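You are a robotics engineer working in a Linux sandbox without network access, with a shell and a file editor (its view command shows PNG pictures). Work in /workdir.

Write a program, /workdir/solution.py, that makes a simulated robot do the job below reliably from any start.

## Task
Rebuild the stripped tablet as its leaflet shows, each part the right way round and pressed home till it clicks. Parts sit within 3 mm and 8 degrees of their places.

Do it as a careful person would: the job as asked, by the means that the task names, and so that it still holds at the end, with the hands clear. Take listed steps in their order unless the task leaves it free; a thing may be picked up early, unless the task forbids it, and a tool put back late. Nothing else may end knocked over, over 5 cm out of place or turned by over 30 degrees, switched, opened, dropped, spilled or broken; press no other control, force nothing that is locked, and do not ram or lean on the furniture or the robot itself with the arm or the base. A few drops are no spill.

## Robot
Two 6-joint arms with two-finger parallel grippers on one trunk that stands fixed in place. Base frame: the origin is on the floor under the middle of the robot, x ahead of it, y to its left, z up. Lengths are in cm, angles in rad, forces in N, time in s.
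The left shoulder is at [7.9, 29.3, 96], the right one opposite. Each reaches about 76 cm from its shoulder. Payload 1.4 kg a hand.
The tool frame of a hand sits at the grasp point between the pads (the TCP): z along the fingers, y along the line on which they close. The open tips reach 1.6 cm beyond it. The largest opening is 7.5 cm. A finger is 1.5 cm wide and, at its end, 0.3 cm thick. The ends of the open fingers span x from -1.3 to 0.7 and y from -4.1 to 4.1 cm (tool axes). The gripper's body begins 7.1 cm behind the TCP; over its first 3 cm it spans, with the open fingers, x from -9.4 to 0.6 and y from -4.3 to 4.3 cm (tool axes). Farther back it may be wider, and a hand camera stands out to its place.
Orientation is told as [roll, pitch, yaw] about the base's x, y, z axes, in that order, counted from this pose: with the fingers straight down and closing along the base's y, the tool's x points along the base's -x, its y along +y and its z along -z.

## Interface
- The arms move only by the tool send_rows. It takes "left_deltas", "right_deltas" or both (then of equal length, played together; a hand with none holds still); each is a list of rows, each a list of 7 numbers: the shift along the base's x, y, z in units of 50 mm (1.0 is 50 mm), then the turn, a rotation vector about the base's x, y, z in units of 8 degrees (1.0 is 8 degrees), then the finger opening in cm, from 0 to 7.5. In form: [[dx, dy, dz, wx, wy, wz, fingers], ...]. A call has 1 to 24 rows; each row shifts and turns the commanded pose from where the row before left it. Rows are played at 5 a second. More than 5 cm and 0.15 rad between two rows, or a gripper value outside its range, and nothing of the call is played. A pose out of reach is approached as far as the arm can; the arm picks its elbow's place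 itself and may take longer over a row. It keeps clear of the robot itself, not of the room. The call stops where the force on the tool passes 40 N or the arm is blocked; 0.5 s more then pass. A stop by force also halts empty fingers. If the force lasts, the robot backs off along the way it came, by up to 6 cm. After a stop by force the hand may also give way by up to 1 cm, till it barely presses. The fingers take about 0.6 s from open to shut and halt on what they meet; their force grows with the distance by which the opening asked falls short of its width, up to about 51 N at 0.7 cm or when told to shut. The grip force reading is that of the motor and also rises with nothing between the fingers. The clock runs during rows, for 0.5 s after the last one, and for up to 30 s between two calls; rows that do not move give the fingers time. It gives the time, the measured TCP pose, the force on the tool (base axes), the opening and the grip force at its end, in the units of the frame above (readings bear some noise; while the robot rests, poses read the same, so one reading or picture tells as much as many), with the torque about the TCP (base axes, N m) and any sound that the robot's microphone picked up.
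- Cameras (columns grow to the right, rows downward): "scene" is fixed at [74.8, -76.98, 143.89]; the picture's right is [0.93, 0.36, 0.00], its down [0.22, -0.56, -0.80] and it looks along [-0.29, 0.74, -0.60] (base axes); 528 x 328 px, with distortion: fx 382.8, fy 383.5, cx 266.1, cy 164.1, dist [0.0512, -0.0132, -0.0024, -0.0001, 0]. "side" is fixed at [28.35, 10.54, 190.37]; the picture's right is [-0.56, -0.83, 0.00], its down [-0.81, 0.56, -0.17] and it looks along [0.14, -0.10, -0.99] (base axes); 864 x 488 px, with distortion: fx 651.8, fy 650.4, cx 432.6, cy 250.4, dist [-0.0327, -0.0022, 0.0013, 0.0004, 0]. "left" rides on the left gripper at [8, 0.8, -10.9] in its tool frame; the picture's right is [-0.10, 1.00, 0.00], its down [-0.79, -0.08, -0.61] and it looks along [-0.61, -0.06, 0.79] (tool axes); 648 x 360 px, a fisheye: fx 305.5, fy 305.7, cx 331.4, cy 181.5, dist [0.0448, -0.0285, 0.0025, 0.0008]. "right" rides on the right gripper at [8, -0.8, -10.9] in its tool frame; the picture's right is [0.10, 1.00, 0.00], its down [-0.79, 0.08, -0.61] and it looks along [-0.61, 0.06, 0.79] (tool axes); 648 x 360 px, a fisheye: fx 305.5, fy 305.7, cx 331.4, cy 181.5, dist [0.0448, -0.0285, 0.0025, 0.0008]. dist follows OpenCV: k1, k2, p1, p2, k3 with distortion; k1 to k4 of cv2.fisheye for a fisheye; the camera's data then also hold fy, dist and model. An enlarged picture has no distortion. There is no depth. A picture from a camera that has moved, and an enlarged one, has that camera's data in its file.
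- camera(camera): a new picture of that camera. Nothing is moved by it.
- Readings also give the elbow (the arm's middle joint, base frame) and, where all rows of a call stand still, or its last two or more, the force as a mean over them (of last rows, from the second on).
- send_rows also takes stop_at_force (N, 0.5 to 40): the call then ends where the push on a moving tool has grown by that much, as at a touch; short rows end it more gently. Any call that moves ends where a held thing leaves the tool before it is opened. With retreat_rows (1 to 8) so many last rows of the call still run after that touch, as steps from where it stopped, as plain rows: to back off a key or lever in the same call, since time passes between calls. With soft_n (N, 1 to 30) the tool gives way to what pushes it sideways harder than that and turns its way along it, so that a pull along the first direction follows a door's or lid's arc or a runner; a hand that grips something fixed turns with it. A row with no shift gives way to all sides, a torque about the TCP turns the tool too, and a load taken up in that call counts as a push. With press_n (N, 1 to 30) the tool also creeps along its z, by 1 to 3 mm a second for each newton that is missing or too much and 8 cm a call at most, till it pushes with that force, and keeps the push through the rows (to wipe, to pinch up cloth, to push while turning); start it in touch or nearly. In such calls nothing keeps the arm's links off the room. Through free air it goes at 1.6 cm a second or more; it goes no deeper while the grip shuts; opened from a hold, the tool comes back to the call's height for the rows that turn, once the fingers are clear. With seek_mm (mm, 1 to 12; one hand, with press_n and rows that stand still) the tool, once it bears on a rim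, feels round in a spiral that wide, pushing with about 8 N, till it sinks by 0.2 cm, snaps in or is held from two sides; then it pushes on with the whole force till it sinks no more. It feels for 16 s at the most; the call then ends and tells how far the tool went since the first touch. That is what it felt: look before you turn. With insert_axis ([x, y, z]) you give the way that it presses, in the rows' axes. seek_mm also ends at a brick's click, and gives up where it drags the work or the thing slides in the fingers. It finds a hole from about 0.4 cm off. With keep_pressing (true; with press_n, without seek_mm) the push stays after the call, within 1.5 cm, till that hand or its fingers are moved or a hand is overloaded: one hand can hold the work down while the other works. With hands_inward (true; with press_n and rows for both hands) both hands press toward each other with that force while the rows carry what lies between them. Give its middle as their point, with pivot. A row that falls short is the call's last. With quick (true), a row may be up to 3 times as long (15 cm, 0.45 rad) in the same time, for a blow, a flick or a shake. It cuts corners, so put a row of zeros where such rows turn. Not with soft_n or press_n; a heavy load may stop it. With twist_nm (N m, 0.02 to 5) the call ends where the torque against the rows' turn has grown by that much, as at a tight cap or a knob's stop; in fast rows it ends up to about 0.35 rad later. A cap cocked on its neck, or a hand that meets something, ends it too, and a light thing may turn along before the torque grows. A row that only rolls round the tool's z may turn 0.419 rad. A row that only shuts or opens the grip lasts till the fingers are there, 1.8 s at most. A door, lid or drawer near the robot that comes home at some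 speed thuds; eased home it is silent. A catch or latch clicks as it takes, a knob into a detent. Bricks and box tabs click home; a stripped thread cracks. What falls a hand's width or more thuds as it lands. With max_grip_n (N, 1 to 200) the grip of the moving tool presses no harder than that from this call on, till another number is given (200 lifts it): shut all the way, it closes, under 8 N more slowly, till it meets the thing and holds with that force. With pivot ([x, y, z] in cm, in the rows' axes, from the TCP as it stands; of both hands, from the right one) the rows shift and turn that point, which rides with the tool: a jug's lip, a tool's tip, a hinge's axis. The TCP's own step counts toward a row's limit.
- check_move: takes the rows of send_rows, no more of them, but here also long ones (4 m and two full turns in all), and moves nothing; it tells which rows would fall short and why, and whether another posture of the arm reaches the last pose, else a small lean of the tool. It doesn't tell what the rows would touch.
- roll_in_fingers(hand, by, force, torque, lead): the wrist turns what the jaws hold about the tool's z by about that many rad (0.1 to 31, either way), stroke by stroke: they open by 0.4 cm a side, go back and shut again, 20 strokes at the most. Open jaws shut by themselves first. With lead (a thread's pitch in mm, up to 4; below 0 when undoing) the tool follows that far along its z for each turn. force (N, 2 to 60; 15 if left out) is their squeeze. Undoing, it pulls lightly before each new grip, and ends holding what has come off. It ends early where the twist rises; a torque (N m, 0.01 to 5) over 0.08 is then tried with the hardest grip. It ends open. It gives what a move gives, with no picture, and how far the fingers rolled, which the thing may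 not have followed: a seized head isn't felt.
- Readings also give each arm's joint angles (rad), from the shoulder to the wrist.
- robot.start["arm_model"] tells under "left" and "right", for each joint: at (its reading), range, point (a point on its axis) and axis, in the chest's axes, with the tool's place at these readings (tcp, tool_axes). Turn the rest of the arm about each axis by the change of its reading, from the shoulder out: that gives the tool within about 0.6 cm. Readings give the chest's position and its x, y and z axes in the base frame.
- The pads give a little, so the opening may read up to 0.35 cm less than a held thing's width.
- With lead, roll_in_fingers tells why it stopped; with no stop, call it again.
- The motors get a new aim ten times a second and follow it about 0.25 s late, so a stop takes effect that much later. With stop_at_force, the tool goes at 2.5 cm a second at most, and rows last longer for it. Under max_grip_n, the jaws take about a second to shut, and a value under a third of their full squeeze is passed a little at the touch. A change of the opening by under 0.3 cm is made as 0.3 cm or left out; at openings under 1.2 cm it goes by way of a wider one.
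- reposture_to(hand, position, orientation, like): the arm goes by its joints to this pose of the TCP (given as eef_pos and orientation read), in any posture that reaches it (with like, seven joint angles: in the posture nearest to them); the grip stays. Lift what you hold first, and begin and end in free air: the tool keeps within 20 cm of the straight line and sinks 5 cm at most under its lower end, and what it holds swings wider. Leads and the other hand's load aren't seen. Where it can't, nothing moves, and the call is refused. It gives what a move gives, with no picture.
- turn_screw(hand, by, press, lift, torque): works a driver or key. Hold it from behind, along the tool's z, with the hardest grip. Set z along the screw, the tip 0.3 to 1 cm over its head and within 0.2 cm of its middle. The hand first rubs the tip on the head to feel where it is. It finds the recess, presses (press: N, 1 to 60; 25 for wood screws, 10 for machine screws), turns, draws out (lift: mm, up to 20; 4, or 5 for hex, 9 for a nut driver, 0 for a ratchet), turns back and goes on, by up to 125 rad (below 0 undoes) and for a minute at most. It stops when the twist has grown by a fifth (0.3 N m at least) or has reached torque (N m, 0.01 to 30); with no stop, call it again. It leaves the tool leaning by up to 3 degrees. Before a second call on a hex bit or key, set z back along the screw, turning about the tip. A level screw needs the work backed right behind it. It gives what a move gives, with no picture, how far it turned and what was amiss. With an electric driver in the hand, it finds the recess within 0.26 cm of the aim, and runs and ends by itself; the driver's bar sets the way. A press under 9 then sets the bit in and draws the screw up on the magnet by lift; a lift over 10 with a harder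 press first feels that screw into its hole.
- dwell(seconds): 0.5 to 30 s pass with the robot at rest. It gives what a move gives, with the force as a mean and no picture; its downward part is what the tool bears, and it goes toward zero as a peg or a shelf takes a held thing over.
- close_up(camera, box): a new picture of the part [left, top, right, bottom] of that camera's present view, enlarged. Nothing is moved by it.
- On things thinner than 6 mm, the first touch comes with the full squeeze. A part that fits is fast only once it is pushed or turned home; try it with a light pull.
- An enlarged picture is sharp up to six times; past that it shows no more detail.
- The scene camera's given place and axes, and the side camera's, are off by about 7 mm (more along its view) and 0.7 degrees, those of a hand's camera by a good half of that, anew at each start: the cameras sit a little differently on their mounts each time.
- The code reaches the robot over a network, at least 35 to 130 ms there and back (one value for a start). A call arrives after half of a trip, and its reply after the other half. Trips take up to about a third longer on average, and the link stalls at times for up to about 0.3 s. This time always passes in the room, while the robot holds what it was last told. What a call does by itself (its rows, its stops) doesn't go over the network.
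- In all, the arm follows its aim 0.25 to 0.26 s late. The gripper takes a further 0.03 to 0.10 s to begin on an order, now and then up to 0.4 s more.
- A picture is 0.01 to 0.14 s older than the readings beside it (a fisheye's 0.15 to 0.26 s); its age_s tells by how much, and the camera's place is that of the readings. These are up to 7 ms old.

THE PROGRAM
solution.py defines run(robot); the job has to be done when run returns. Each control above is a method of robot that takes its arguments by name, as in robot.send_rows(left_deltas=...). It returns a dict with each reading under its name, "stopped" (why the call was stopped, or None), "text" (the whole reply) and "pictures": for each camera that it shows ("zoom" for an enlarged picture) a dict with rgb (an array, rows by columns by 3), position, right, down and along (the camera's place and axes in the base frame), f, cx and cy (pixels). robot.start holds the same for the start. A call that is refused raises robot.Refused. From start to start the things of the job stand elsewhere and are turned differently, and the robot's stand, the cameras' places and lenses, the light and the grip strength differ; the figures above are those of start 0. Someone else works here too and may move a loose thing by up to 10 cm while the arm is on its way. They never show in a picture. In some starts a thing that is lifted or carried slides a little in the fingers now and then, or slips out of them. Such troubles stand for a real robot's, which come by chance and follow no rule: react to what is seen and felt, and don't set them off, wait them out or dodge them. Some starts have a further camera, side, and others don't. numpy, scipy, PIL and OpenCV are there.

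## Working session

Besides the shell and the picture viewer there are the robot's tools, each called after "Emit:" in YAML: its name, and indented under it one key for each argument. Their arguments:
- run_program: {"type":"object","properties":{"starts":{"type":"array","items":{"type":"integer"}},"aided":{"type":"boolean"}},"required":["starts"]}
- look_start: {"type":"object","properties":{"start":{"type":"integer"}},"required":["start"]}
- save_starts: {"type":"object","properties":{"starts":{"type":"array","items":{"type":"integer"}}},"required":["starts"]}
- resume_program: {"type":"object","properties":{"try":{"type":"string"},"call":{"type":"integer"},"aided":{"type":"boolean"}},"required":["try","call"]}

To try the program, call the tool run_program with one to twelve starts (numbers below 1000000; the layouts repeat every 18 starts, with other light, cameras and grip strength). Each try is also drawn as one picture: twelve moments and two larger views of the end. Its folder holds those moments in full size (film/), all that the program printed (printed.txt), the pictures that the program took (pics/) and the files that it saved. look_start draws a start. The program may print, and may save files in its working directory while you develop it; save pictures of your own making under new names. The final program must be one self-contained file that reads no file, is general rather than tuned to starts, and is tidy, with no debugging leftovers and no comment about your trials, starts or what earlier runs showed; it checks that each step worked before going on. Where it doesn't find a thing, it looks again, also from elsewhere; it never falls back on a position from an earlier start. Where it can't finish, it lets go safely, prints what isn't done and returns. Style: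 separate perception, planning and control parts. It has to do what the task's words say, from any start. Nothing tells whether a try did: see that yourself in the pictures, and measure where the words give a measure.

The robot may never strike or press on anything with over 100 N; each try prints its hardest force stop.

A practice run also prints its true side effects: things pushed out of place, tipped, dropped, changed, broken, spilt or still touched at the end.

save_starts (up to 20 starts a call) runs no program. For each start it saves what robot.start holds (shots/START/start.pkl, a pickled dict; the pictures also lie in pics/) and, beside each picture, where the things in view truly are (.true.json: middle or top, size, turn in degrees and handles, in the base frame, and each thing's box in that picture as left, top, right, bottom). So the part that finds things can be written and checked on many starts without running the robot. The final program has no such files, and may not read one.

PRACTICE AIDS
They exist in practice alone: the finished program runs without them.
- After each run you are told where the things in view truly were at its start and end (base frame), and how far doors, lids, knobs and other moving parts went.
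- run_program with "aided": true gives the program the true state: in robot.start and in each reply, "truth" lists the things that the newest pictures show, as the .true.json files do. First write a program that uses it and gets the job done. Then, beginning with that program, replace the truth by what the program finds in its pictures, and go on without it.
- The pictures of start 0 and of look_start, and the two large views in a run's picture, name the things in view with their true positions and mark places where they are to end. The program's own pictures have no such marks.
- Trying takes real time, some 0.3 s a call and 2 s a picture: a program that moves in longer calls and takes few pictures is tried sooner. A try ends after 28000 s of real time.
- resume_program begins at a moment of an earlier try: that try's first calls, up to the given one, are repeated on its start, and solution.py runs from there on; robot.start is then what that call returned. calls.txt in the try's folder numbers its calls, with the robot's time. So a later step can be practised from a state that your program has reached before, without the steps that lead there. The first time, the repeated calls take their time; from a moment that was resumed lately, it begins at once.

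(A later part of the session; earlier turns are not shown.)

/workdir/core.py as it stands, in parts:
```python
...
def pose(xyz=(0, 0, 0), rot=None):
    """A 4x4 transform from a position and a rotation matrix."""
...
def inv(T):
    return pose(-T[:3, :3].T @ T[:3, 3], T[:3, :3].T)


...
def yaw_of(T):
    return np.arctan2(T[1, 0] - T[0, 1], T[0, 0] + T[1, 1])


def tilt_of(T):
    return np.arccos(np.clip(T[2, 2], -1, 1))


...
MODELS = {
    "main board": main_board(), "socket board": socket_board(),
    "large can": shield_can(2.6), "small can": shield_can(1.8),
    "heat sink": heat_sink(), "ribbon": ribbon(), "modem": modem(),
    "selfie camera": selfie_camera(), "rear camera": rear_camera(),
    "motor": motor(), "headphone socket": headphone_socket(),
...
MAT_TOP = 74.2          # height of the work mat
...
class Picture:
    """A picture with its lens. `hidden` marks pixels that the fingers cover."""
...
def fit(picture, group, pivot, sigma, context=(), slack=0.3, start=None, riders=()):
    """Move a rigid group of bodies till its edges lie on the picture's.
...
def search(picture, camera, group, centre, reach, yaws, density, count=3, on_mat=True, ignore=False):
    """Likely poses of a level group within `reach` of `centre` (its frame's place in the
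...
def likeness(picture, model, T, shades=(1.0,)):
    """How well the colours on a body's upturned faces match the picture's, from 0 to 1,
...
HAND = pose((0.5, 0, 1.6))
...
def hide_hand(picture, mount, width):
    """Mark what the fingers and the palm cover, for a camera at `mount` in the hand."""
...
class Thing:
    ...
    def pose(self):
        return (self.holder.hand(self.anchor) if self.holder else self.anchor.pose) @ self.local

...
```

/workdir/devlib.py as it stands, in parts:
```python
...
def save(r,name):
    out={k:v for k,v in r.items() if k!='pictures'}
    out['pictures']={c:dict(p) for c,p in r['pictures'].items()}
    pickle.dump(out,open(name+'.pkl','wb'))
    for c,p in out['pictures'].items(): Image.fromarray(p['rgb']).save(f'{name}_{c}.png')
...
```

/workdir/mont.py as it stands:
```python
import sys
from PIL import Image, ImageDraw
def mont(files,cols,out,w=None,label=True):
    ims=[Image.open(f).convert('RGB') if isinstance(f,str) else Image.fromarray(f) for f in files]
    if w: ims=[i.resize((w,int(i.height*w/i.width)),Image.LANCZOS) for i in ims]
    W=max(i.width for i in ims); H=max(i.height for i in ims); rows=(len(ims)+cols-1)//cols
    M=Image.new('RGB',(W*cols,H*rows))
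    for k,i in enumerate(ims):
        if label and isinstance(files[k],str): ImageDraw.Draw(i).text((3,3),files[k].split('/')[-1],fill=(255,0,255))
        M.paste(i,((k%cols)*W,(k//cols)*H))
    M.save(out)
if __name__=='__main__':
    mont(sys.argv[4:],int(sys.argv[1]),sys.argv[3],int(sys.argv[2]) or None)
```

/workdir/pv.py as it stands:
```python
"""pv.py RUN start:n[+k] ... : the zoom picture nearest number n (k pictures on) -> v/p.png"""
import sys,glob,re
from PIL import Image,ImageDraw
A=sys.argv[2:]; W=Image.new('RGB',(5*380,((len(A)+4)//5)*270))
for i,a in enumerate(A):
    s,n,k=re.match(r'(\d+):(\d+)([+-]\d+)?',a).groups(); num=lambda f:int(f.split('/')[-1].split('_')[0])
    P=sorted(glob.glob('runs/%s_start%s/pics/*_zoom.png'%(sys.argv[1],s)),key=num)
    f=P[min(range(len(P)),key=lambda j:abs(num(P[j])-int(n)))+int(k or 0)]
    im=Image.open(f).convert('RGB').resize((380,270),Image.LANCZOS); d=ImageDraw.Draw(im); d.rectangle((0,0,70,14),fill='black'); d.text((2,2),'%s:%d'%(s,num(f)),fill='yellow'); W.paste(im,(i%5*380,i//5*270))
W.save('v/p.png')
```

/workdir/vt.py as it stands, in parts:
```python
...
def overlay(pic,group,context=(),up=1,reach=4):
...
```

View /workdir/v/p.png

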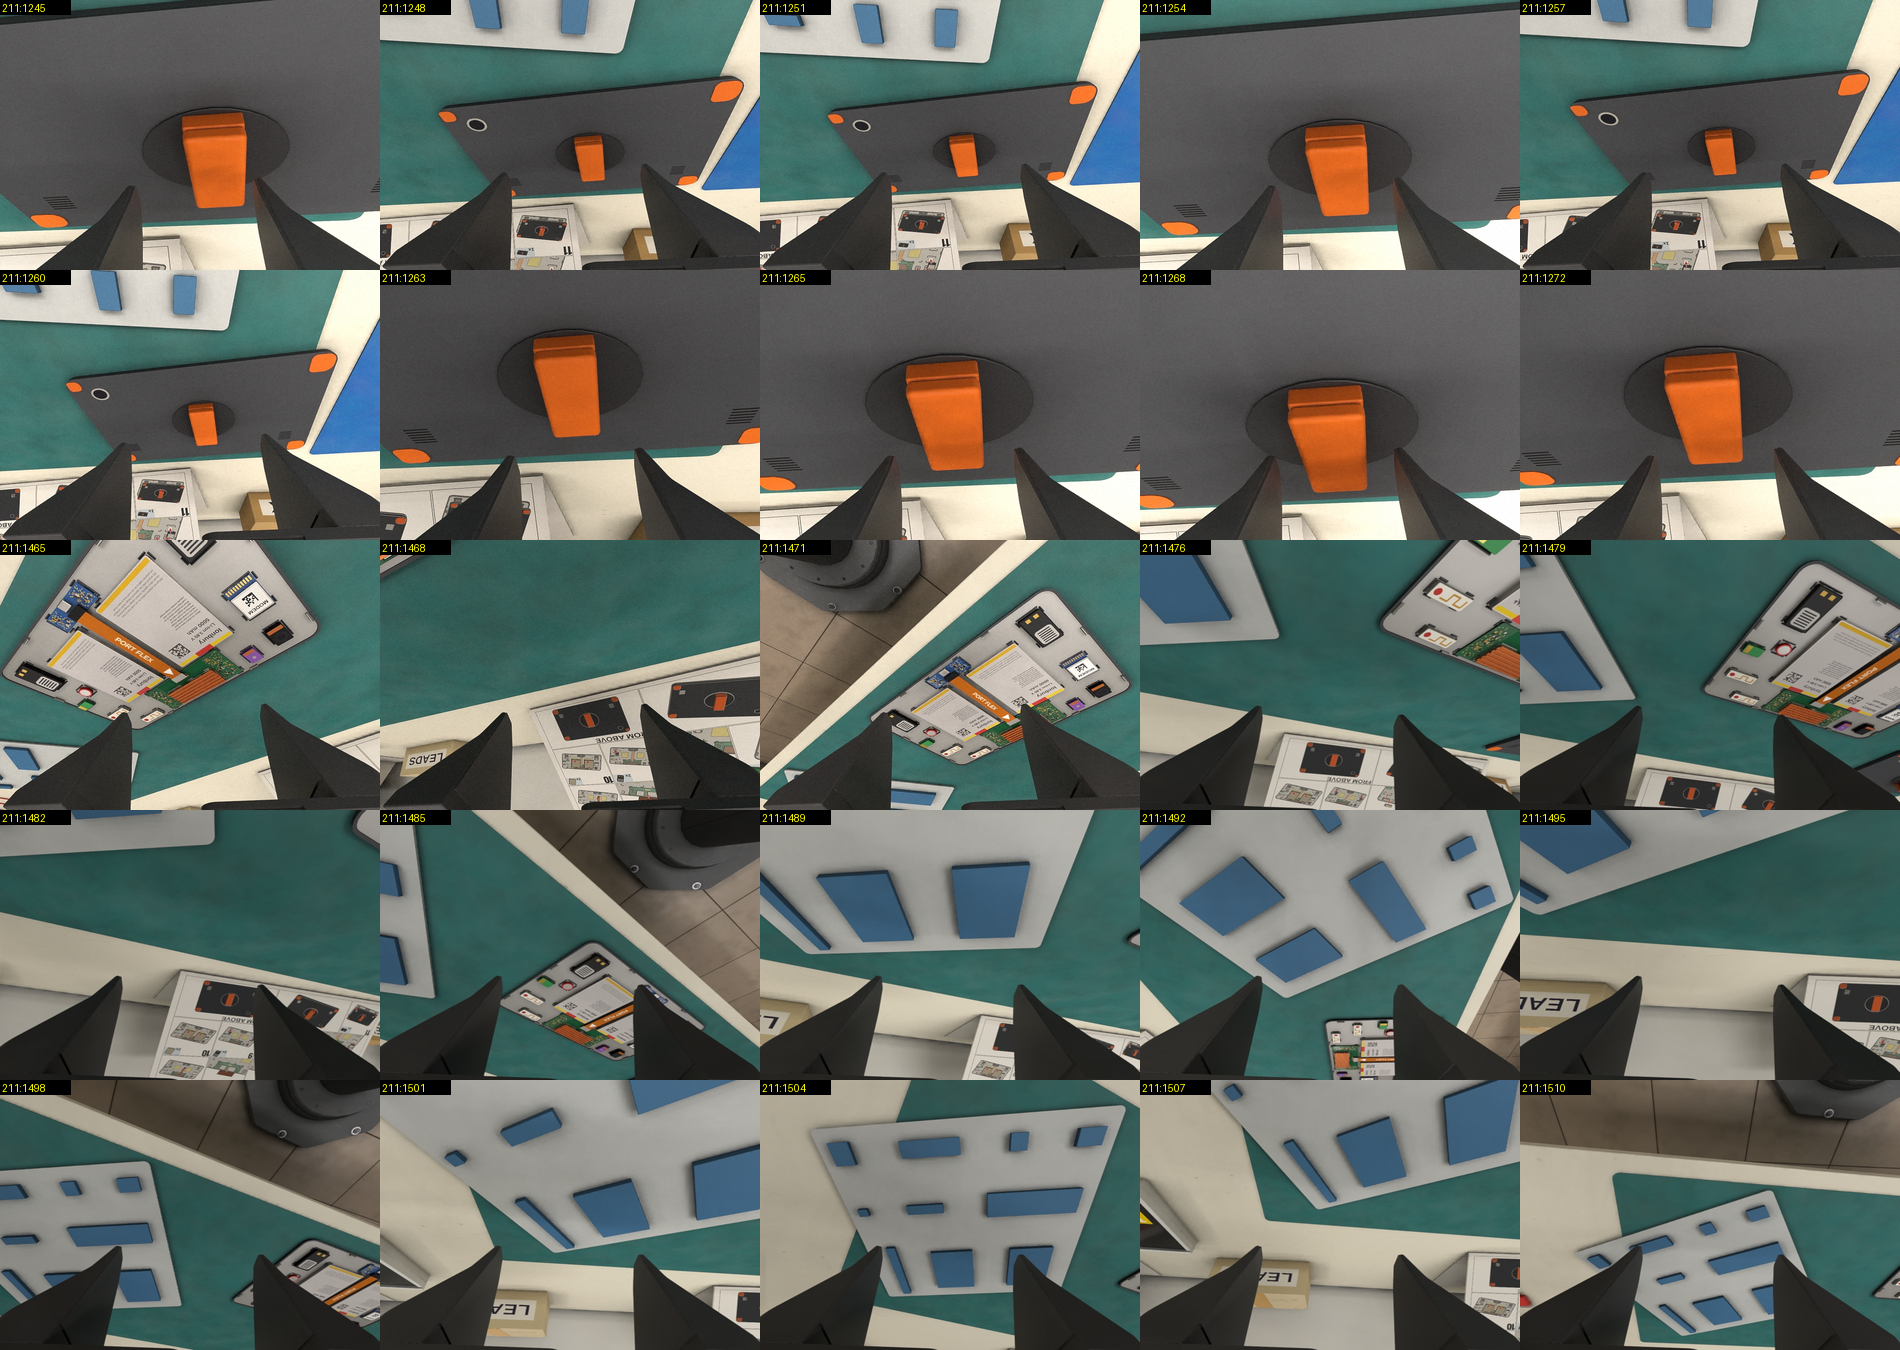

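```bash
cd /workdir; sed -n 1,110p src/40_arm.py; cat vt.py | head -60
```

```text
# ============================================================================
# Control
# ============================================================================

PLAY = np.array([0.010, 0.028, 0.015, 0.019, 0.019, 0.014])     # how far a sliding joint trails its aim
BACKLASH = np.array([0.0027, 0, 0, 0, 0, 0])                    # how far a link may stay behind its motor
SHOULDER = np.eye(6)[1]                                         # the joint that raises and lowers the arm
CLOSE_VIEW = [200, 10, 460, 200]                                # the fingertips and what lies round them


class Ear:
    """What the microphone has told since a part was taken in hand."""

    def __init__(self):
        self.forget()

    def forget(self):
        self.clicks = 0
        self.latched = False    # the part has clicked and not popped loose since
        self.strays = 0         # pops that must have come from other parts

    def listen(self, reply):
        for line in re.findall(r"^heard.*", reply.get("text", ""), re.MULTILINE):
            for sound in re.findall(r"snap|click|pop", line):
                self.clicks += sound != "pop"
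                self.strays += sound == "pop" and not self.latched
                self.latched = sound != "pop"
            LOG("   HEARD", line)  # DEV


class Arm:
    """One arm, steered joint by joint so that each joint's friction can be made up for."""

    def __init__(self, robot, side, ear):
        self.robot, self.side, self.ear = robot, side, ear
        self.chain = Chain(robot.start, side)
        self.belief = Belief(self.chain)
        self.q = None
        self.read(robot.start)
        self.command, self.aim, self.opening = self.tool, self.q, OPEN
        self.told_mount = inv(self.tool) @ Picture(robot.start["pictures"][side]).told
        self.mount = inv(HAND) @ self.told_mount
        self.play = np.array([PLAY, PLAY])      # going up, going down
        self.parked = self.relaxed = False

    # -- readings

    def read(self, reply):
        """Take in the sounds, and the joint angles sharpened by the finer reading of the tool's pose."""
        self.ear.listen(reply)
        q, position, angles, self.width = (np.array(reply[f"{self.side}_{name}"], float)
                                           for name in ("joint angles", "eef_pos", "orientation", "width"))
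        q, R = q[JOINTS], Rotation.from_euler("xyz", angles).as_matrix() @ DOWN
        now, scale = self.chain.forward(q), np.repeat([0.1, 1.0], 3)
        error = np.r_[position - now[:3, 3], rotvec(R @ now[:3, :3].T)] * scale
        J = self.chain.jacobian(q) * scale[:, None]
        self.update(q + np.linalg.solve(J.T @ J + np.eye(6), J.T @ error))

    def update(self, q):
        self.q = q if self.q is None else np.clip(self.q, q - BACKLASH, q + BACKLASH)
        self.tool = self.chain.forward(self.q)

    def hand(self, anchor):
        return self.belief.hand(self.q, anchor)

    def camera(self, anchor):
        return self.hand(anchor) @ self.mount

    def picture(self, view=CLOSE_VIEW):
        reply = self.robot.close_up(camera=self.side, box=view)
        self.ear.listen(reply)
        picture = Picture(reply["pictures"]["zoom"])
        self.update(self.chain.solve(picture.told @ inv(self.told_mount)))
        hide_hand(picture, self.mount, self.width)
        return picture

    def lever(self, anchor, point):
        """Shift of a point (in the hand's frame) per radian of each joint."""
        wrist = apply(inv(self.chain.tool @ HAND), self.chain.wrist)
        reach = self.hand(anchor)[:3, :3] @ (point - wrist)
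        return self.chain.lever(self.q, apply(self.tool @ HAND, wrist) + reach)

    # -- raw motion

    def play_rows(self, rows, **options):
        """Returns what cut the rows short, if anything did."""
        try:
            reply = self.robot.send_rows(**{f"{self.side}_deltas": rows}, **options)
        except self.robot.Refused as refusal:
            return str(refusal)
        self.read(reply)
        short = [line for line in reply["text"].splitlines() if "out of reach" in line]
        return reply["stopped"] or " ".join(short)

    def send(self, aims, **options):
        """Play joint aims, one a row."""
        rows, stride = [], 2.95 if options.get("quick") else 0.98
        aims = self.chain.within(aims, 0.015)
        for aim in aims:
            T = self.chain.forward(aim)
            shift, spin = T[:3, 3] - self.command[:3, 3], rotvec(T[:3, :3] @ self.command[:3, :3].T)
            count = int(max(np.linalg.norm(shift) / 5, np.linalg.norm(spin) / 0.15) / stride) + 1
            rows += [(np.r_[shift / 5, np.degrees(spin) / 8] / count).tolist() + [self.opening]] * count
            self.command = T
        self.aim, self.relaxed = aims[-1], False
        before = self.q  # DEV
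        for first in range(0, len(rows), 24):
            trouble = self.play_rows(rows[first:first + 24], **options)
from core import *
import pickle,time
from PIL import Image
from mont import mont
def loadpic(f,c=None):
    r=pickle.load(open(f,'rb'))['pictures']; return Picture(r[c] if c else list(r.values())[0])
def overlay(pic,group,context=(),up=1,reach=4):
    im=cv2.resize(pic.rgb.astype(np.uint8),None,fx=up,fy=up,interpolation=cv2.INTER_CUBIC)
    im[cv2.resize(pic.hidden.astype(np.uint8),None,fx=up,fy=up)>0]+=np.uint8([40,0,0])
    e=find_edges(pic,list(group),list(context),1,reach)
    if e is None: return im
    uv=pic.project(e.points); gaps=e.places-(uv*e.normals).sum(1)[:,None]; hit=((abs(gaps)<1.5)&(e.strength>0)).any(1)
    for (u,v),h in zip(uv,hit):
        u,v=int(round((u+.5)*up-.5)),int(round((v+.5)*up-.5))
        im[max(v-(up>1),0):v+1,max(u-(up>1),0):u+1]=(0,255,0) if h else (255,0,255)
        if not h: im[v:v+2,u:u+2]=(255,0,255)
    return im
def tray_group(name,skip=('battery',)):
    return [(MODELS[name],np.eye(4))]+[(MODELS[k],flat(x,y,PEDESTAL)) for k,x,y in TRAYS[name] if k not in skip]
def acquire(pic,group,W,reach=4,density=4,yr=.16,sig=(2,2,2,.1,.1,.1)):
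    c=search(pic,pic.told,group,W[:3,3],reach,yaw_of(W)+np.arange(-yr,yr+.01,.08),density)
    fs=[fit(pic,group,inv(pic.told)@T,sig,slack=.9) for s,T in c[:2]]
    k=int(np.argmax([f.count*f.score for f in fs])); return c[k][0],fs[k]
```

```bash
cd /workdir; cat > t79.py <<'E'
"""cover close views, offline: score / likeness"""
import sys,json,glob
from vt import *
np.set_printoptions(precision=2,suppress=True,linewidth=200)
def load(f):
    d=json.load(open(f.replace('.png','.json'))); d['rgb']=np.array(Image.open(f).convert('RGB')); return Picture(d)
def mount_of(side):
    s=1 if side=='left' else -1
    R=np.c_[[-0.10*s,1,0],[-0.79,-0.08*s,-0.61],[-0.61,-0.06*s,0.79]]
    return inv(HAND)@pose((8,0.8*s,-10.9),Rotation.from_matrix(R).as_matrix())
M=MODELS['cover']; ims=[]
run=sys.argv[1]
for n in sys.argv[2:]:
    n,w=(n.split(':')+['4.5'])[:2]
    p=load('runs/%s/pics/%s_zoom.png'%(run,n)); hide_hand(p,mount_of('left'),float(w))
    p.hidden=cv2.dilate(p.hidden.astype(np.uint8),np.ones((25,25)))>0
    cam=p.told; ray=cam[:3,:3]@np.r_[(np.array(p.shape[::-1])/2-p.c)/p.f,1]; centre=cam[:3,3]+ray*(MAT_TOP+1-cam[2,3])/ray[2]; centre[2]=MAT_TOP
    best=None
    for dz in (-1,0,1):
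      for s,T in search(p,cam,[(M,np.eye(4))],centre+(0,0,dz),8,np.radians(np.arange(-110,-69,5)),3,3,False):
        r=fit(p,[(M,np.eye(4))],inv(cam)@T,(2,2,2,.1,.1,.1),slack=1.2)
        r=fit(p,[(M,np.eye(4))],r.pose,(1,1,1,.1,.1,.1),slack=.4)
        if best is None or r.count*r.score>best.count*best.score: best=r
    T=cam@best.pose
    print(n,'score %.2f count %d like %.2f'%(best.score,best.count,likeness(p,M,best.pose,(1.0,0.4))),T[:3,3],'yaw %.0f tilt %.1f'%(np.degrees(yaw_of(T)),np.degrees(tilt_of(T))))
    ims.append(cv2.resize(overlay(p,[(M,best.pose)]),(620,450)))
while len(ims)%3: ims.append(ims[0]*0)
Image.fromarray(np.vstack([np.hstack(ims[i:i+3]) for i in range(0,len(ims),3)])).save('v/p.png')
E
python t79.py 054_start211 1245 1248:7.5 1254 1263 1265 1268 1272 1275 1281
```

```text
1245 score 0.88 count 598 like 0.83 [66.25 37.77 78.17] yaw -88 tilt 10.7
1248 score 0.92 count 634 like 0.84 [64.96 38.14 76.53] yaw -88 tilt 7.0
1254 score 0.85 count 721 like 0.80 [66.74 38.14 78.45] yaw -88 tilt 11.1
1263 score 0.72 count 504 like 0.81 [65.03 37.84 76.05] yaw -88 tilt 7.3
1265 score 0.71 count 410 like 0.81 [64.89 37.94 75.86] yaw -88 tilt 8.1
1268 score 0.81 count 416 like 0.80 [64.67 37.92 75.98] yaw -88 tilt 7.2
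1272 score 0.71 count 416 like 0.81 [65.01 37.92 76.15] yaw -88 tilt 8.2
1275 score 0.84 count 474 like 0.81 [64.75 37.97 76.04] yaw -88 tilt 7.2
1281 score 0.83 count 476 like 0.81 [64.71 37.97 76.07] yaw -88 tilt 7.2
```

View /workdir/v/p.png

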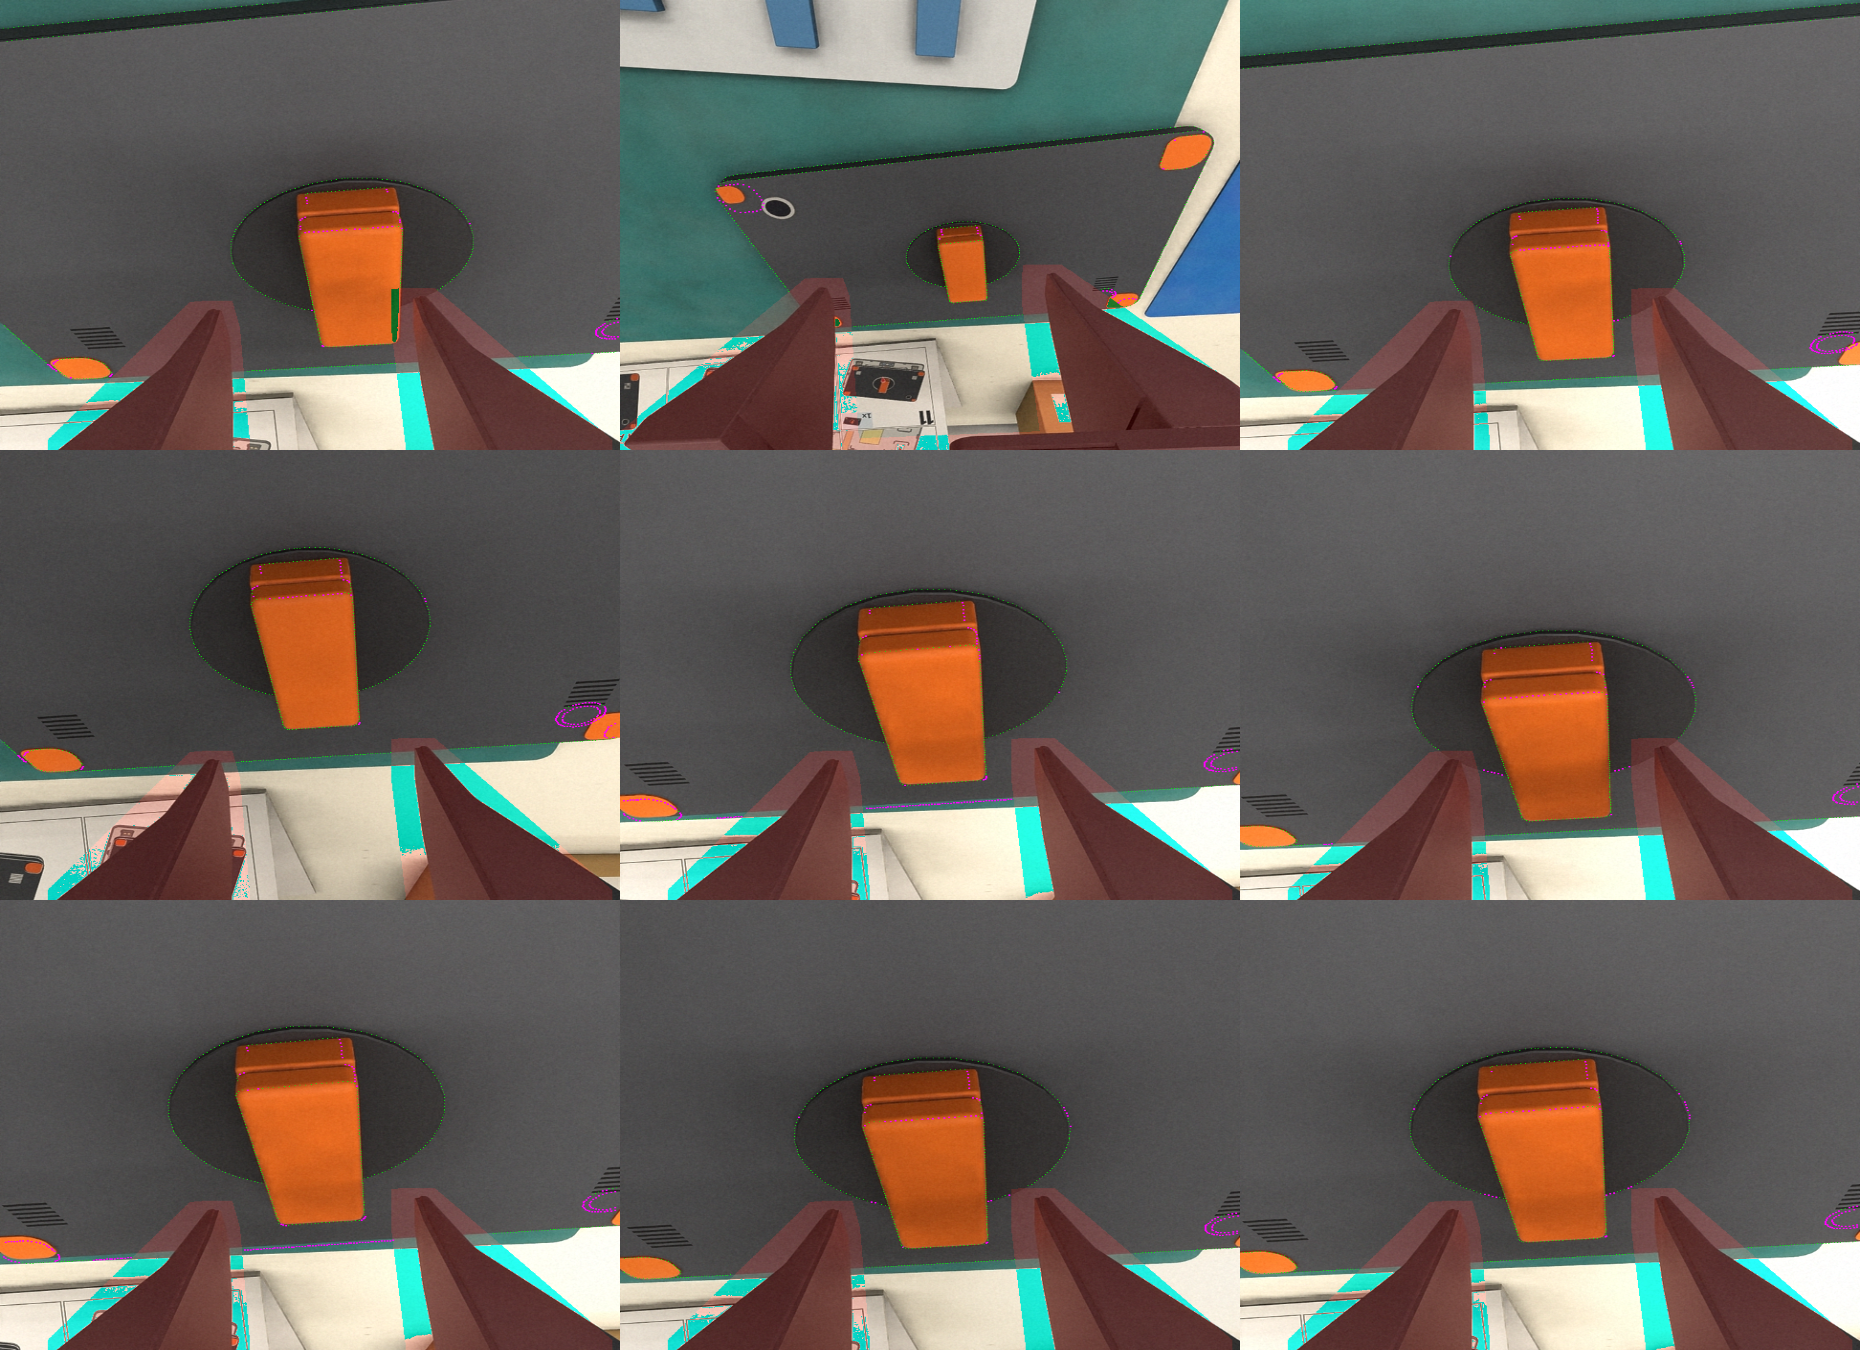

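```bash
cd /workdir; python pv.py 054 211:1277 211:1283 211:1291 211:1297 211:1301 211:1304 211:1309 211:1311 211:1322 211:1327 211:1330 211:1333 211:1336 211:1339 211:1342 211:1345 211:1349 211:1352 211:1355 211:1358 211:1527 211:1530 211:1533 211:1535 211:1538; python - <<'E'
import json,numpy as np
for n in (1245,1248,1251,1254,1257,1260,1263,1265,1268,1272,1275,1277,1281,1283,1287,1291,1294,1297,1301,1304,1309,1311,1322,1327,1330,1333,1336,1339,1342,1345,1527,1530,1533,1535,1538,1540,1544,1547,1549,1556):
    d=json.load(open('/workdir/runs/054_start211/pics/%d_zoom.png'.replace('.png','.json')%n)); print(n,d['position'],d['along'],'dip %.1f'%np.degrees(np.arcsin(-d['along'][2])),d['age_s'])
E
sed -n 1170,1265p runs/054_start211/calls.txt | awk '{printf "%s:%s:%s  ",$1,$2,substr($4,1,4)}'
```

```text
1245 [51.48, 37.1, 89.87] [0.9158, -0.0379, -0.4] dip 23.6 0.192
1248 [46.78, 37.38, 95.45] [0.8295, -0.0562, -0.5557] dip 33.8 0.181
1251 [45.64, 37.96, 97.77] [0.8287, -0.061, -0.5563] dip 33.8 0.191
1254 [51.57, 38.05, 90.24] [0.9066, -0.0278, -0.4212] dip 24.9 0.188
1257 [47.02, 37.85, 96.13] [0.8324, -0.0577, -0.5511] dip 33.4 0.189
1260 [45.79, 37.85, 97.75] [0.8311, -0.0627, -0.5527] dip 33.6 0.18
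1263 [51.42, 37.95, 90.62] [0.9136, -0.0247, -0.4059] dip 23.9 0.179
1265 [52.28, 38.13, 87.19] [0.9144, -0.0228, -0.4043] dip 23.8 0.176
1268 [52.11, 38.08, 86.14] [0.9061, -0.0241, -0.4225] dip 25.0 0.175
1272 [52.48, 38.13, 87.68] [0.9184, -0.0228, -0.395] dip 23.3 0.176
1275 [52.08, 38.12, 87.07] [0.9087, -0.0235, -0.4168] dip 24.6 0.165
1277 [52.17, 38.1, 86.75] [0.9114, -0.0237, -0.4107] dip 24.2 0.185
1281 [52.2, 38.14, 87.08] [0.9132, -0.0224, -0.4068] dip 24.0 0.16
1283 [52.2, 38.05, 86.6] [0.9117, -0.0239, -0.41] dip 24.2 0.186
1287 [52.2, 38.11, 86.93] [0.9122, -0.0237, -0.409] dip 24.1 0.192
1291 [51.36, 38.03, 84.92] [0.8873, -0.0258, -0.4604] dip 27.4 0.188
1294 [51.11, 37.88, 85.01] [0.8854, -0.0275, -0.4642] dip 27.7 0.163
1297 [52.72, 37.96, 88.44] [0.96, -0.0219, -0.279] dip 16.2 0.17
1301 [44.65, 38.02, 101.0] [0.844, -0.0598, -0.533] dip 32.2 0.166
1304 [45.72, 37.9, 97.6] [0.8253, -0.0606, -0.5615] dip 34.2 0.189
1309 [46.63, 36.98, 86.38] [0.8086, 0.0357, -0.5873] dip 36.0 0.175
1311 [46.87, 36.89, 86.46] [0.8175, 0.0354, -0.575] dip 35.1 0.162
1322 [44.09, 34.55, 87.63] [0.8161, 0.0306, -0.5771] dip 35.2 0.167
1327 [48.38, 36.64, 91.16] [0.8109, -0.0122, -0.585] dip 35.8 0.163
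1330 [45.16, 36.65, 96.17] [0.8351, -0.0592, -0.547] dip 33.2 0.161
1333 [45.28, 40.79, 95.71] [0.8039, 0.2216, -0.5519] dip 33.5 0.191
1336 [43.67, 36.5, 97.74] [0.8322, -0.0616, -0.551] dip 33.4 0.189
1339 [48.47, 36.52, 91.48] [0.8145, -0.0105, -0.5801] dip 35.5 0.19
1342 [45.08, 36.63, 95.87] [0.8315, -0.0635, -0.5519] dip 33.5 0.162
1345 [45.33, 40.86, 95.74] [0.8106, 0.2192, -0.543] dip 32.9 0.174
1527 [49.28, 40.81, 91.45] [0.7835, -0.3183, -0.5337] dip 32.3 0.172
1530 [44.23, 36.64, 97.28] [0.8221, -0.0642, -0.5656] dip 34.4 0.162
1533 [45.79, 36.21, 88.48] [0.9536, -0.0097, -0.3011] dip 17.5 0.188
1535 [46.12, 36.42, 85.79] [0.9567, -0.003, -0.2911] dip 16.9 0.179
1538 [46.07, 36.21, 85.59] [0.9546, -0.0094, -0.2977] dip 17.3 0.19
1540 [46.59, 36.36, 85.54] [0.9631, 0.0041, -0.2692] dip 15.6 0.187
1544 [46.13, 36.41, 83.99] [0.9524, 0.003, -0.3047] dip 17.7 0.182
1547 [46.12, 36.39, 83.91] [0.9519, 0.0027, -0.3064] dip 17.8 0.188
1549 [46.13, 36.4, 83.91] [0.952, 0.0028, -0.3062] dip 17.8 0.174
1556 [42.01, 17.77, 87.63] [0.2455, 0.8708, -0.4259] dip 25.2 0.171
1170:1691.0:send  1171:1691.1:clos  1172:1693.1:send  1173:1694.0:send  1174:1695.2:send  1175:1697.0:send  1176:1698.3:send  1177:1700.2:send  1178:1701.0:send  1179:1701.2:clos  1180:1703.7:repo  1181:1709.1:send  1182:1710.0:send  1183:1710.8:repo  1184:1714.6:send  1185:1714.8:clos  1186:1719.5:repo  1187:1721.2:send  1188:1721.3:clos  1189:1725.3:repo  1190:1727.4:send  1191:1727.5:clos  1192:1732.4:repo  1193:1734.2:send  1194:1734.3:clos  1195:1739.2:repo  1196:1740.8:send  1197:1741.0:clos  1198:1745.7:repo  1199:1747.6:send  1200:1747.7:clos  1201:1752.7:repo  1202:1754.7:send  1203:1754.8:clos  1204:1756.8:send  1205:1757.0:clos  1206:1758.5:send  1207:1759.4:send  1208:1759.6:clos  1209:1761.4:send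  1210:1762.9:send  1211:1763.8:send  1212:1763.9:clos  1213:1765.5:send  1214:1766.4:send  1215:1766.5:clos  1216:1768.7:send  1217:1768.8:clos  1218:1770.6:send  1219:1771.8:send  1220:1772.7:send  1221:1772.9:clos  1222:1774.7:send  1223:1774.8:clos  1224:1776.6:send  1225:1777.8:send  1226:1778.6:send  1227:1778.8:clos  1228:1781.1:send  1229:1782.6:send  1230:1783.4:send  1231:1783.5:clos  1232:1785.2:send  1233:1786.0:send  1234:1786.2:clos  1235:1787.7:repo  1236:1790.5:send  1237:1790.6:clos  1238:1795.2:repo  1239:1797.7:send  1240:1797.9:clos  1241:1802.3:repo  1242:1804.0:send  1243:1804.1:clos  1244:1809.7:send  1245:1813.9:send  1246:1814.8:repo  1247:1817.9:send  1248:1818.0:clos  1249:1820.1:send  1250:1820.2:clos  1251:1822.2:send  1252:1823.2:send  1253:1824.6:send  1254:1827.1:send  1255:1828.8:send  1256:1830.5:send  1257:1832.2:send  1258:1833.5:send  1259:1835.8:send  1260:1836.6:send  1261:1836.7:clos  1262:1838.8:repo  1263:1840.5:send  1264:1841.3:send  1265:1844.4:send  
```

View /workdir/v/p.png

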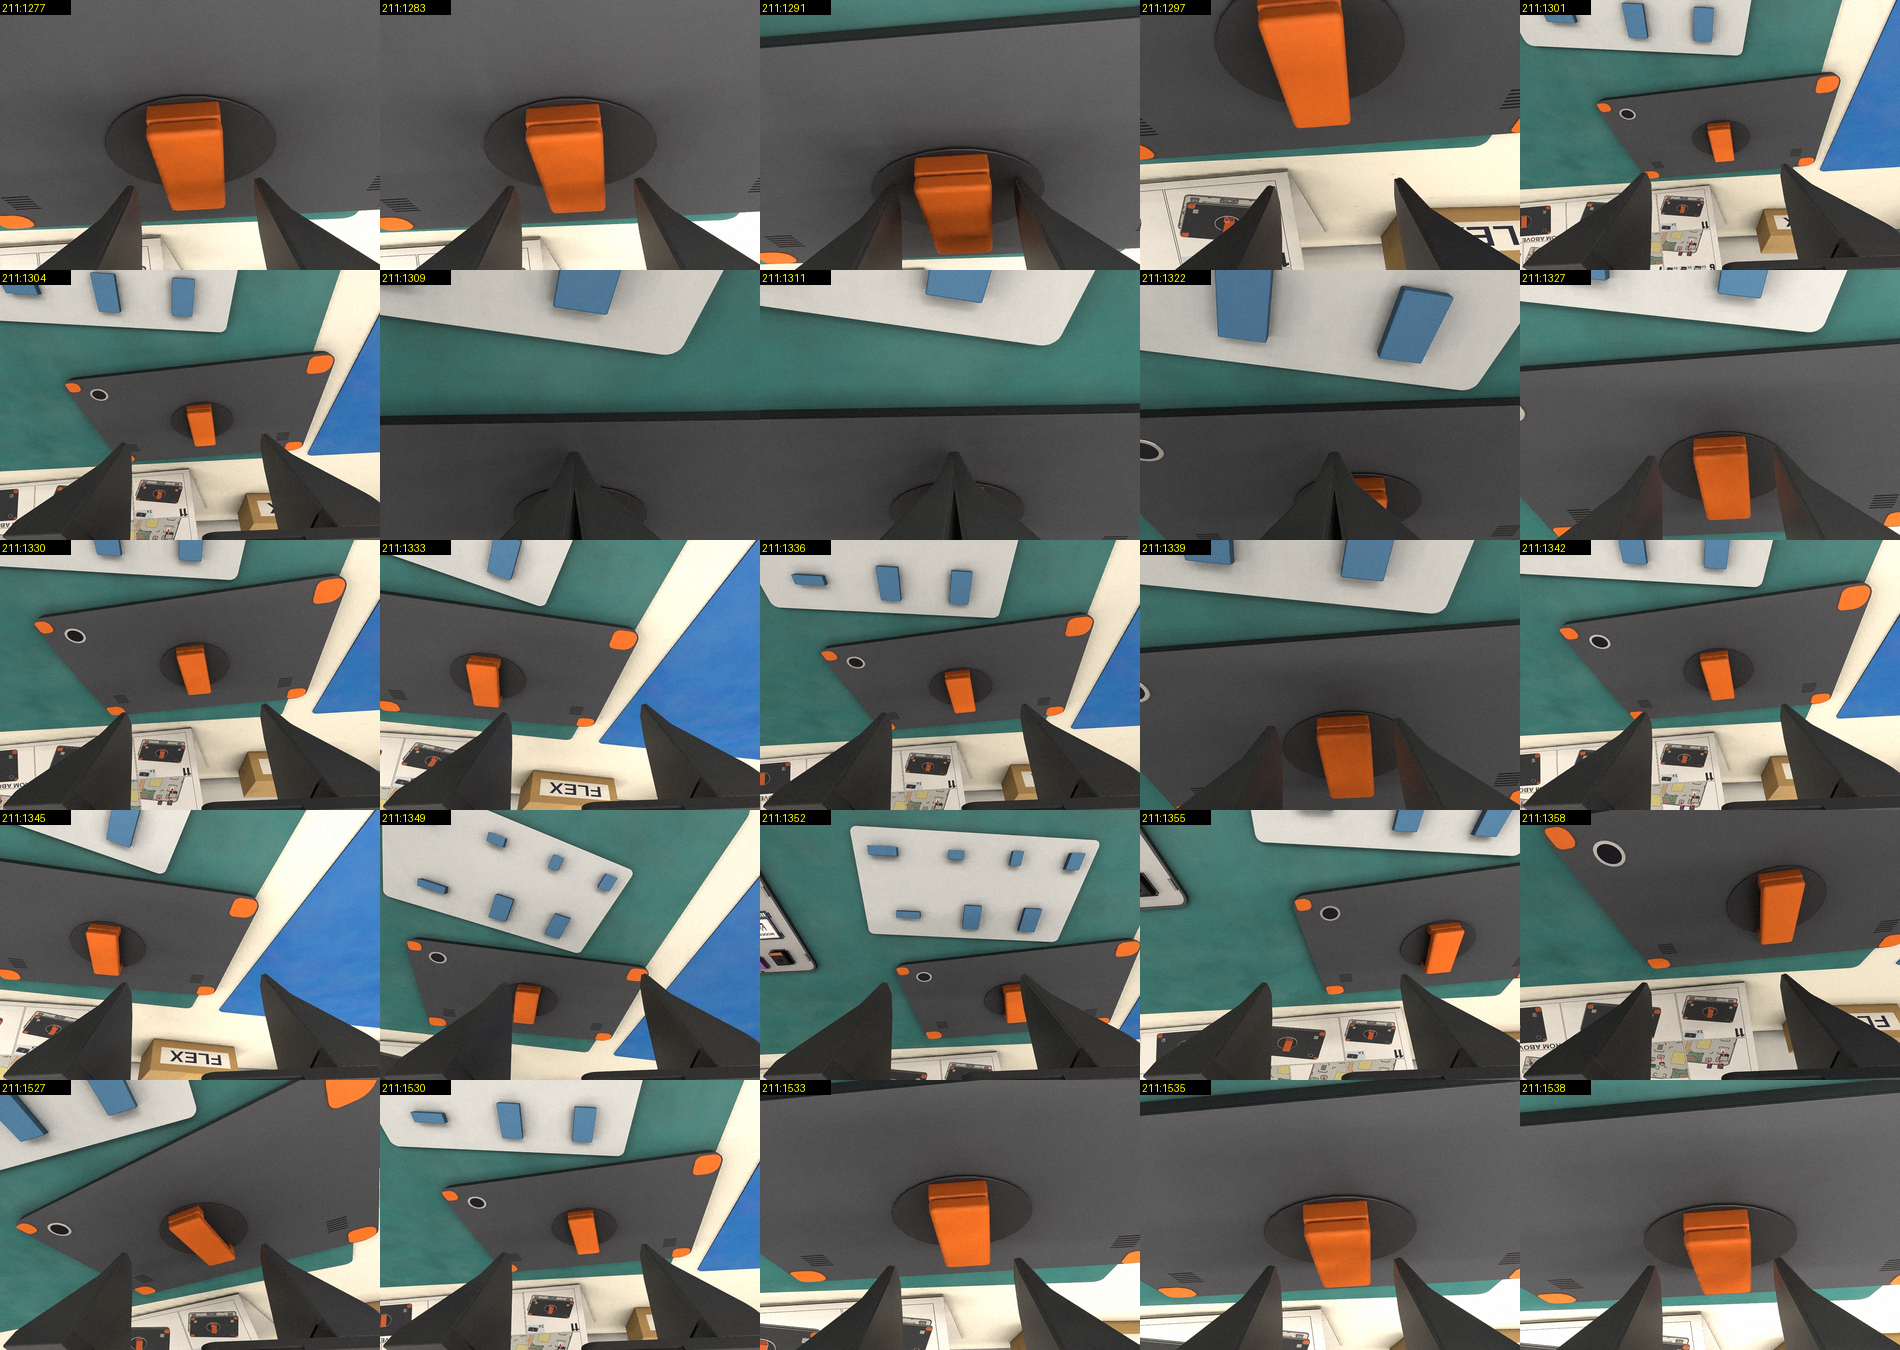

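```bash
cd /workdir; sed -i 's/np.arange(-110,-69,5)/np.arange(70,111,5)/' t79.py; python t79.py 054_start211 1245 1254 1263 1291 1294 1297 1301:7.5 1322:0 1327 1330:7.5 1336:7.5 1339 1342:7.5 1533 1535; sed -n 110,240p src/40_arm.py
```

```text
1245 score 0.92 count 595 like 0.94 [66.25 37.77 78.17] yaw 92 tilt 10.7
1254 score 0.92 count 725 like 0.93 [66.74 38.14 78.45] yaw 92 tilt 11.1
1263 score 0.92 count 574 like 0.95 [65.02 37.84 76.07] yaw 92 tilt 7.2
1291 score 0.86 count 494 like 0.84 [64.35 37.94 75.93] yaw 92 tilt 7.2
1294 score 0.85 count 489 like 0.83 [64.33 37.8  76.01] yaw 92 tilt 7.3
1297 score 0.51 count 317 like 0.94 [64.89 37.69 75.63] yaw 92 tilt 6.2
1301 score 0.96 count 467 like 0.96 [65.51 38.09 76.91] yaw 92 tilt 7.1
1322 score 0.91 count 403 like 0.96 [61.61 36.51 76.12] yaw 94 tilt 7.5
1327 score 0.89 count 653 like 0.79 [64.13 37.05 77.62] yaw 94 tilt 10.2
1330 score 0.94 count 705 like 0.96 [61.01 36.16 74.43] yaw 93 tilt 4.1
1336 score 0.95 count 676 like 0.97 [62.89 36.32 76.53] yaw 93 tilt 7.2
1339 score 0.45 count 460 like 0.73 [66.69 37.53 74.62] yaw 95 tilt 7.1
1342 score 0.94 count 695 like 0.96 [61.23 36.3  74.7 ] yaw 94 tilt 4.5
1533 score 0.90 count 646 like 0.95 [61.93 36.8  76.75] yaw 94 tilt 7.6
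1535 score 0.88 count 638 like 0.94 [61.48 36.96 76.19] yaw 94 tilt 7.3
            trouble = self.play_rows(rows[first:first + 24], **options)
            if trouble:
                self.recover()
                raise Setback(trouble)
        MOTION(self, before, aims)  # DEV

    def recover(self):
        """After a stop the command is lost: draw back and set it anew."""
        for _ in range(3):
            outward = (self.tool[:3, 3] - self.chain.points[0]) * (1, 1, 0)
            away = unit(unit(outward) * np.clip((38 - np.linalg.norm(outward)) / 25, -0.6, 0.6) + (0, 0, 1))
            self.play_rows([[*(0.25 * away).tolist(), 0, 0, 0, self.opening]] * 4)
            if self.reposture(self.chain.within(self.chain.inverse(pose(away) @ self.tool)[0], 0.15)):
                return
        self.command = self.tool

    def reposture(self, q):
        """Go to joint angles in one swing; this also tells where the command stands."""
        T = self.chain.forward(q)
        angles = Rotation.from_matrix(T[:3, :3] @ DOWN).as_euler("xyz")
        try:
            reply = self.robot.reposture_to(hand=self.side, position=T[:3, 3].tolist(), orientation=angles.tolist(),
                                            like=np.insert(self.q, 2, 0).tolist())
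        except self.robot.Refused:
            return False
        self.read(reply)
        self.aim, self.command, self.relaxed = q, T, False
        return not reply["stopped"]

    def synchronise(self):
        """Set the command anew: hard pushes and the other arm's stops shift it unannounced."""
        self.reposture(self.chain.within(self.rest(), 0.03))

    def fingers(self, opening, **options):
        """Open or shut the fingers, in a row of their own so that it lasts till they are there."""
        if not self.relaxed and np.abs(self.rest() - self.aim).max() > 0.003:
            self.relax()
        self.opening = float(np.clip(opening, 0, OPEN))
        self.send([self.aim], **options)

    # -- motion that makes up for friction

    def lead(self, direction):
        """How far the aim must run ahead of joints that are to move that way, or to stay."""
        up, down = self.play
        return np.where(direction > 0, up, np.where(direction < 0, -down, (up - down) / 2))

    def rest(self):
        """The aim at which no joint is urged either way."""
        return self.q + self.lead(np.zeros(6))

    def follow(self, path, load=None):
        """Move through joint angles, one a row, and come to rest at the last.
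        `load` is added to the aims; without one the move also measures the friction."""
        path = np.array([self.q, *path])
        direction, aims, run = np.zeros(6), [], np.zeros(6)
        for k in range(1, len(path)):
            ahead = path[min(k + 2, len(path) - 1)] - path[k - 1]
            turning = np.where(np.abs(ahead) > 0.003, np.sign(ahead), direction)
            run = np.where(turning == direction, run, 0) + np.abs(path[k] - path[k - 1])
            direction = turning
            aims.append(path[k] + self.lead(direction) + (0 if load is None else load))
        self.send(aims + aims[-1:])
        if load is None:
            self.learn(direction * (run > 0.015))

    def learn(self, direction):
        """Take note of how far the joints that have just slid freely stay behind their aims."""
        lag = np.clip((self.aim - self.q) * direction, 0.2 * PLAY, 2.5 * PLAY)
        for row, way in enumerate((1, -1)):
            self.play[row] += np.where(direction == way, 0.35 * (lag - self.play[row]), 0)

    def line(self, start, end, pace):
        """Joint angles from start to end, eased, with the tool's height changing evenly
        and the hand clear of the robot."""
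        A, B = self.chain.forward(start), self.chain.forward(end)
        length = max(np.linalg.norm(B[:3, 3] - A[:3, 3]) / pace, np.abs(end - start).max() / 0.11)
        path = []
        for share in np.linspace(0, 1, int(1.25 * length) + 3)[1:-1]:
            share = 0.5 * share + 0.25 * (1 - np.cos(np.pi * share))
            T = self.chain.forward(start + share * (end - start))
            T[2, 3] = A[2, 3] + share * (B[2, 3] - A[2, 3])
            T[[0, 2], 3] += max(0, -self_clearance(T))
            path.append(self.chain.inverse(T)[0])
        return path + [end]

    def glide(self, goal, pace=1.5, load=None):
        self.follow(self.line(self.q, goal, pace), load)

    def travel(self, above, goal, pace=4.0):
        """Straight up to one posture and across to another."""
        rise = self.line(self.q, above, 2.0) if np.abs(above - self.q).max() > 0.004 else []
        self.follow(rise + self.line(above, goal, pace))

    def nudge(self, steps):
        """Turn stuck wrist joints by a few milliradians with short pulses."""
        if np.abs(steps).max() > 0.024:
            steps = steps * (np.abs(steps) > 0.008)
            return self.follow([self.q + steps / 2, self.q + steps])
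        way, count = np.sign(steps) * (np.abs(steps) > 0.0008), int(np.abs(steps).max() / 0.008) + 1
        self.send([self.q + self.lead(way) + way * (0.007 + 2.8 * np.abs(steps) / count), self.rest()] * count)

    def sink(self, depth, touching=False):
        """Lower the tool (or raise it) by the shoulder alone, while friction holds the other joints.
        Unless it may be touching something, it goes on till it has got there. Returns how far it sank."""
        rate, height = -self.chain.jacobian(self.q)[2, 1], self.tool[2, 3]
        goal, way = self.q[1] + depth / rate, np.sign(depth / rate) * SHOULDER
        for _ in range(1 if touching else 4):
            start, run = self.q + self.lead(way), (goal - self.q[1]) * SHOULDER
            start += way * max(0, way @ (self.aim - start))
            before, count = self.q, int(abs(run[1] * rate) / 0.35) + 2
            self.send([start + run * min(1, k / count) for k in range(1, count + 2)])
            if not touching and way @ (self.q - before) > 0.004:
                self.learn(way)
            if (goal - self.q[1]) * way[1] * abs(rate) < 0.12 + 0.15 * abs(depth):
                break
        self.relax()
        return height - self.tool[2, 3]

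    def dwell(self, seconds):
        self.read(self.robot.dwell(seconds=seconds))

    def relax(self):
        """Take the urge off the joints, so that none slips on later."""
        self.send([self.rest()])
        self.relaxed = True

    def ramp(self, aim, count):
        self.send([self.aim + (aim - self.aim) * min(1, k / count) for k in range(1, count + 2)])
```

```bash
cd /workdir; for d in runs/051_start*; do echo $d $(grep -c JUMP $d/log.txt) jumps of $(grep -c " sight " $d/log.txt) sights, lost: $(grep -c "is not where it was" $d/log.txt); done; grep -h -B1 -A2 JUMP runs/051_start170/log.txt | head -60; cat hk_cover.py; cat sx.py | head -30
```

```text
runs/051_start100010 7 jumps of 509 sights, lost: 4
runs/051_start166 7 jumps of 367 sights, lost: 0
runs/051_start167 0 jumps of 596 sights, lost: 0
runs/051_start168 5 jumps of 359 sights, lost: 0
runs/051_start169 0 jumps of 343 sights, lost: 0
runs/051_start170 0 jumps of 345 sights, lost: 0
runs/051_start172 0 jumps of 182 sights, lost: 2
runs/051_start173 1 jumps of 412 sights, lost: 0
runs/051_start174 0 jumps of 372 sights, lost: 0
runs/051_start175 6 jumps of 475 sights, lost: 1
runs/051_start176 6 jumps of 356 sights, lost: 0
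runs/051_start177 2 jumps of 360 sights, lost: 1
# exercise the later press spots with the right hand: the first presses are too light to click
import types
orig=job.press; count=[0]
def press(thing,spot,forces,prefer,orig=orig,count=count,job=job):
    count[0]+=1
    log('   TESTPRESS',count[0],spot)
    if count[0]<=3: return orig(thing,spot,(6,),job.arms[1])
    return orig(thing,spot,forces,prefer)
job.press=press
import core
core.CHECKPOINT=lambda *a:None
job.run()
"""sx.py RUN: only the parts with setbacks or long times"""
import subprocess,sys,re,glob
for l in subprocess.run(['python','sm.py',sys.argv[1]],capture_output=True,text=True).stdout.strip().split('\n'):
    name,rest=l.split(' ',1); L=open(f'runs/{name}/log.txt').read()
    items=[x for x in rest.split('; ') if re.search(r'\[(?!J(\*\d)?\])',x) or int(re.search(r' (\d+)s',x)[1])>160 or re.search(r' P\d',x)]
    print(name[4:],'snap',len(re.findall('HEARD.*snap',L)),'pop',len(re.findall('HEARD.*pop',L)),'thud',len(re.findall('HEARD.*thud',L)),'; '.join(items))
```

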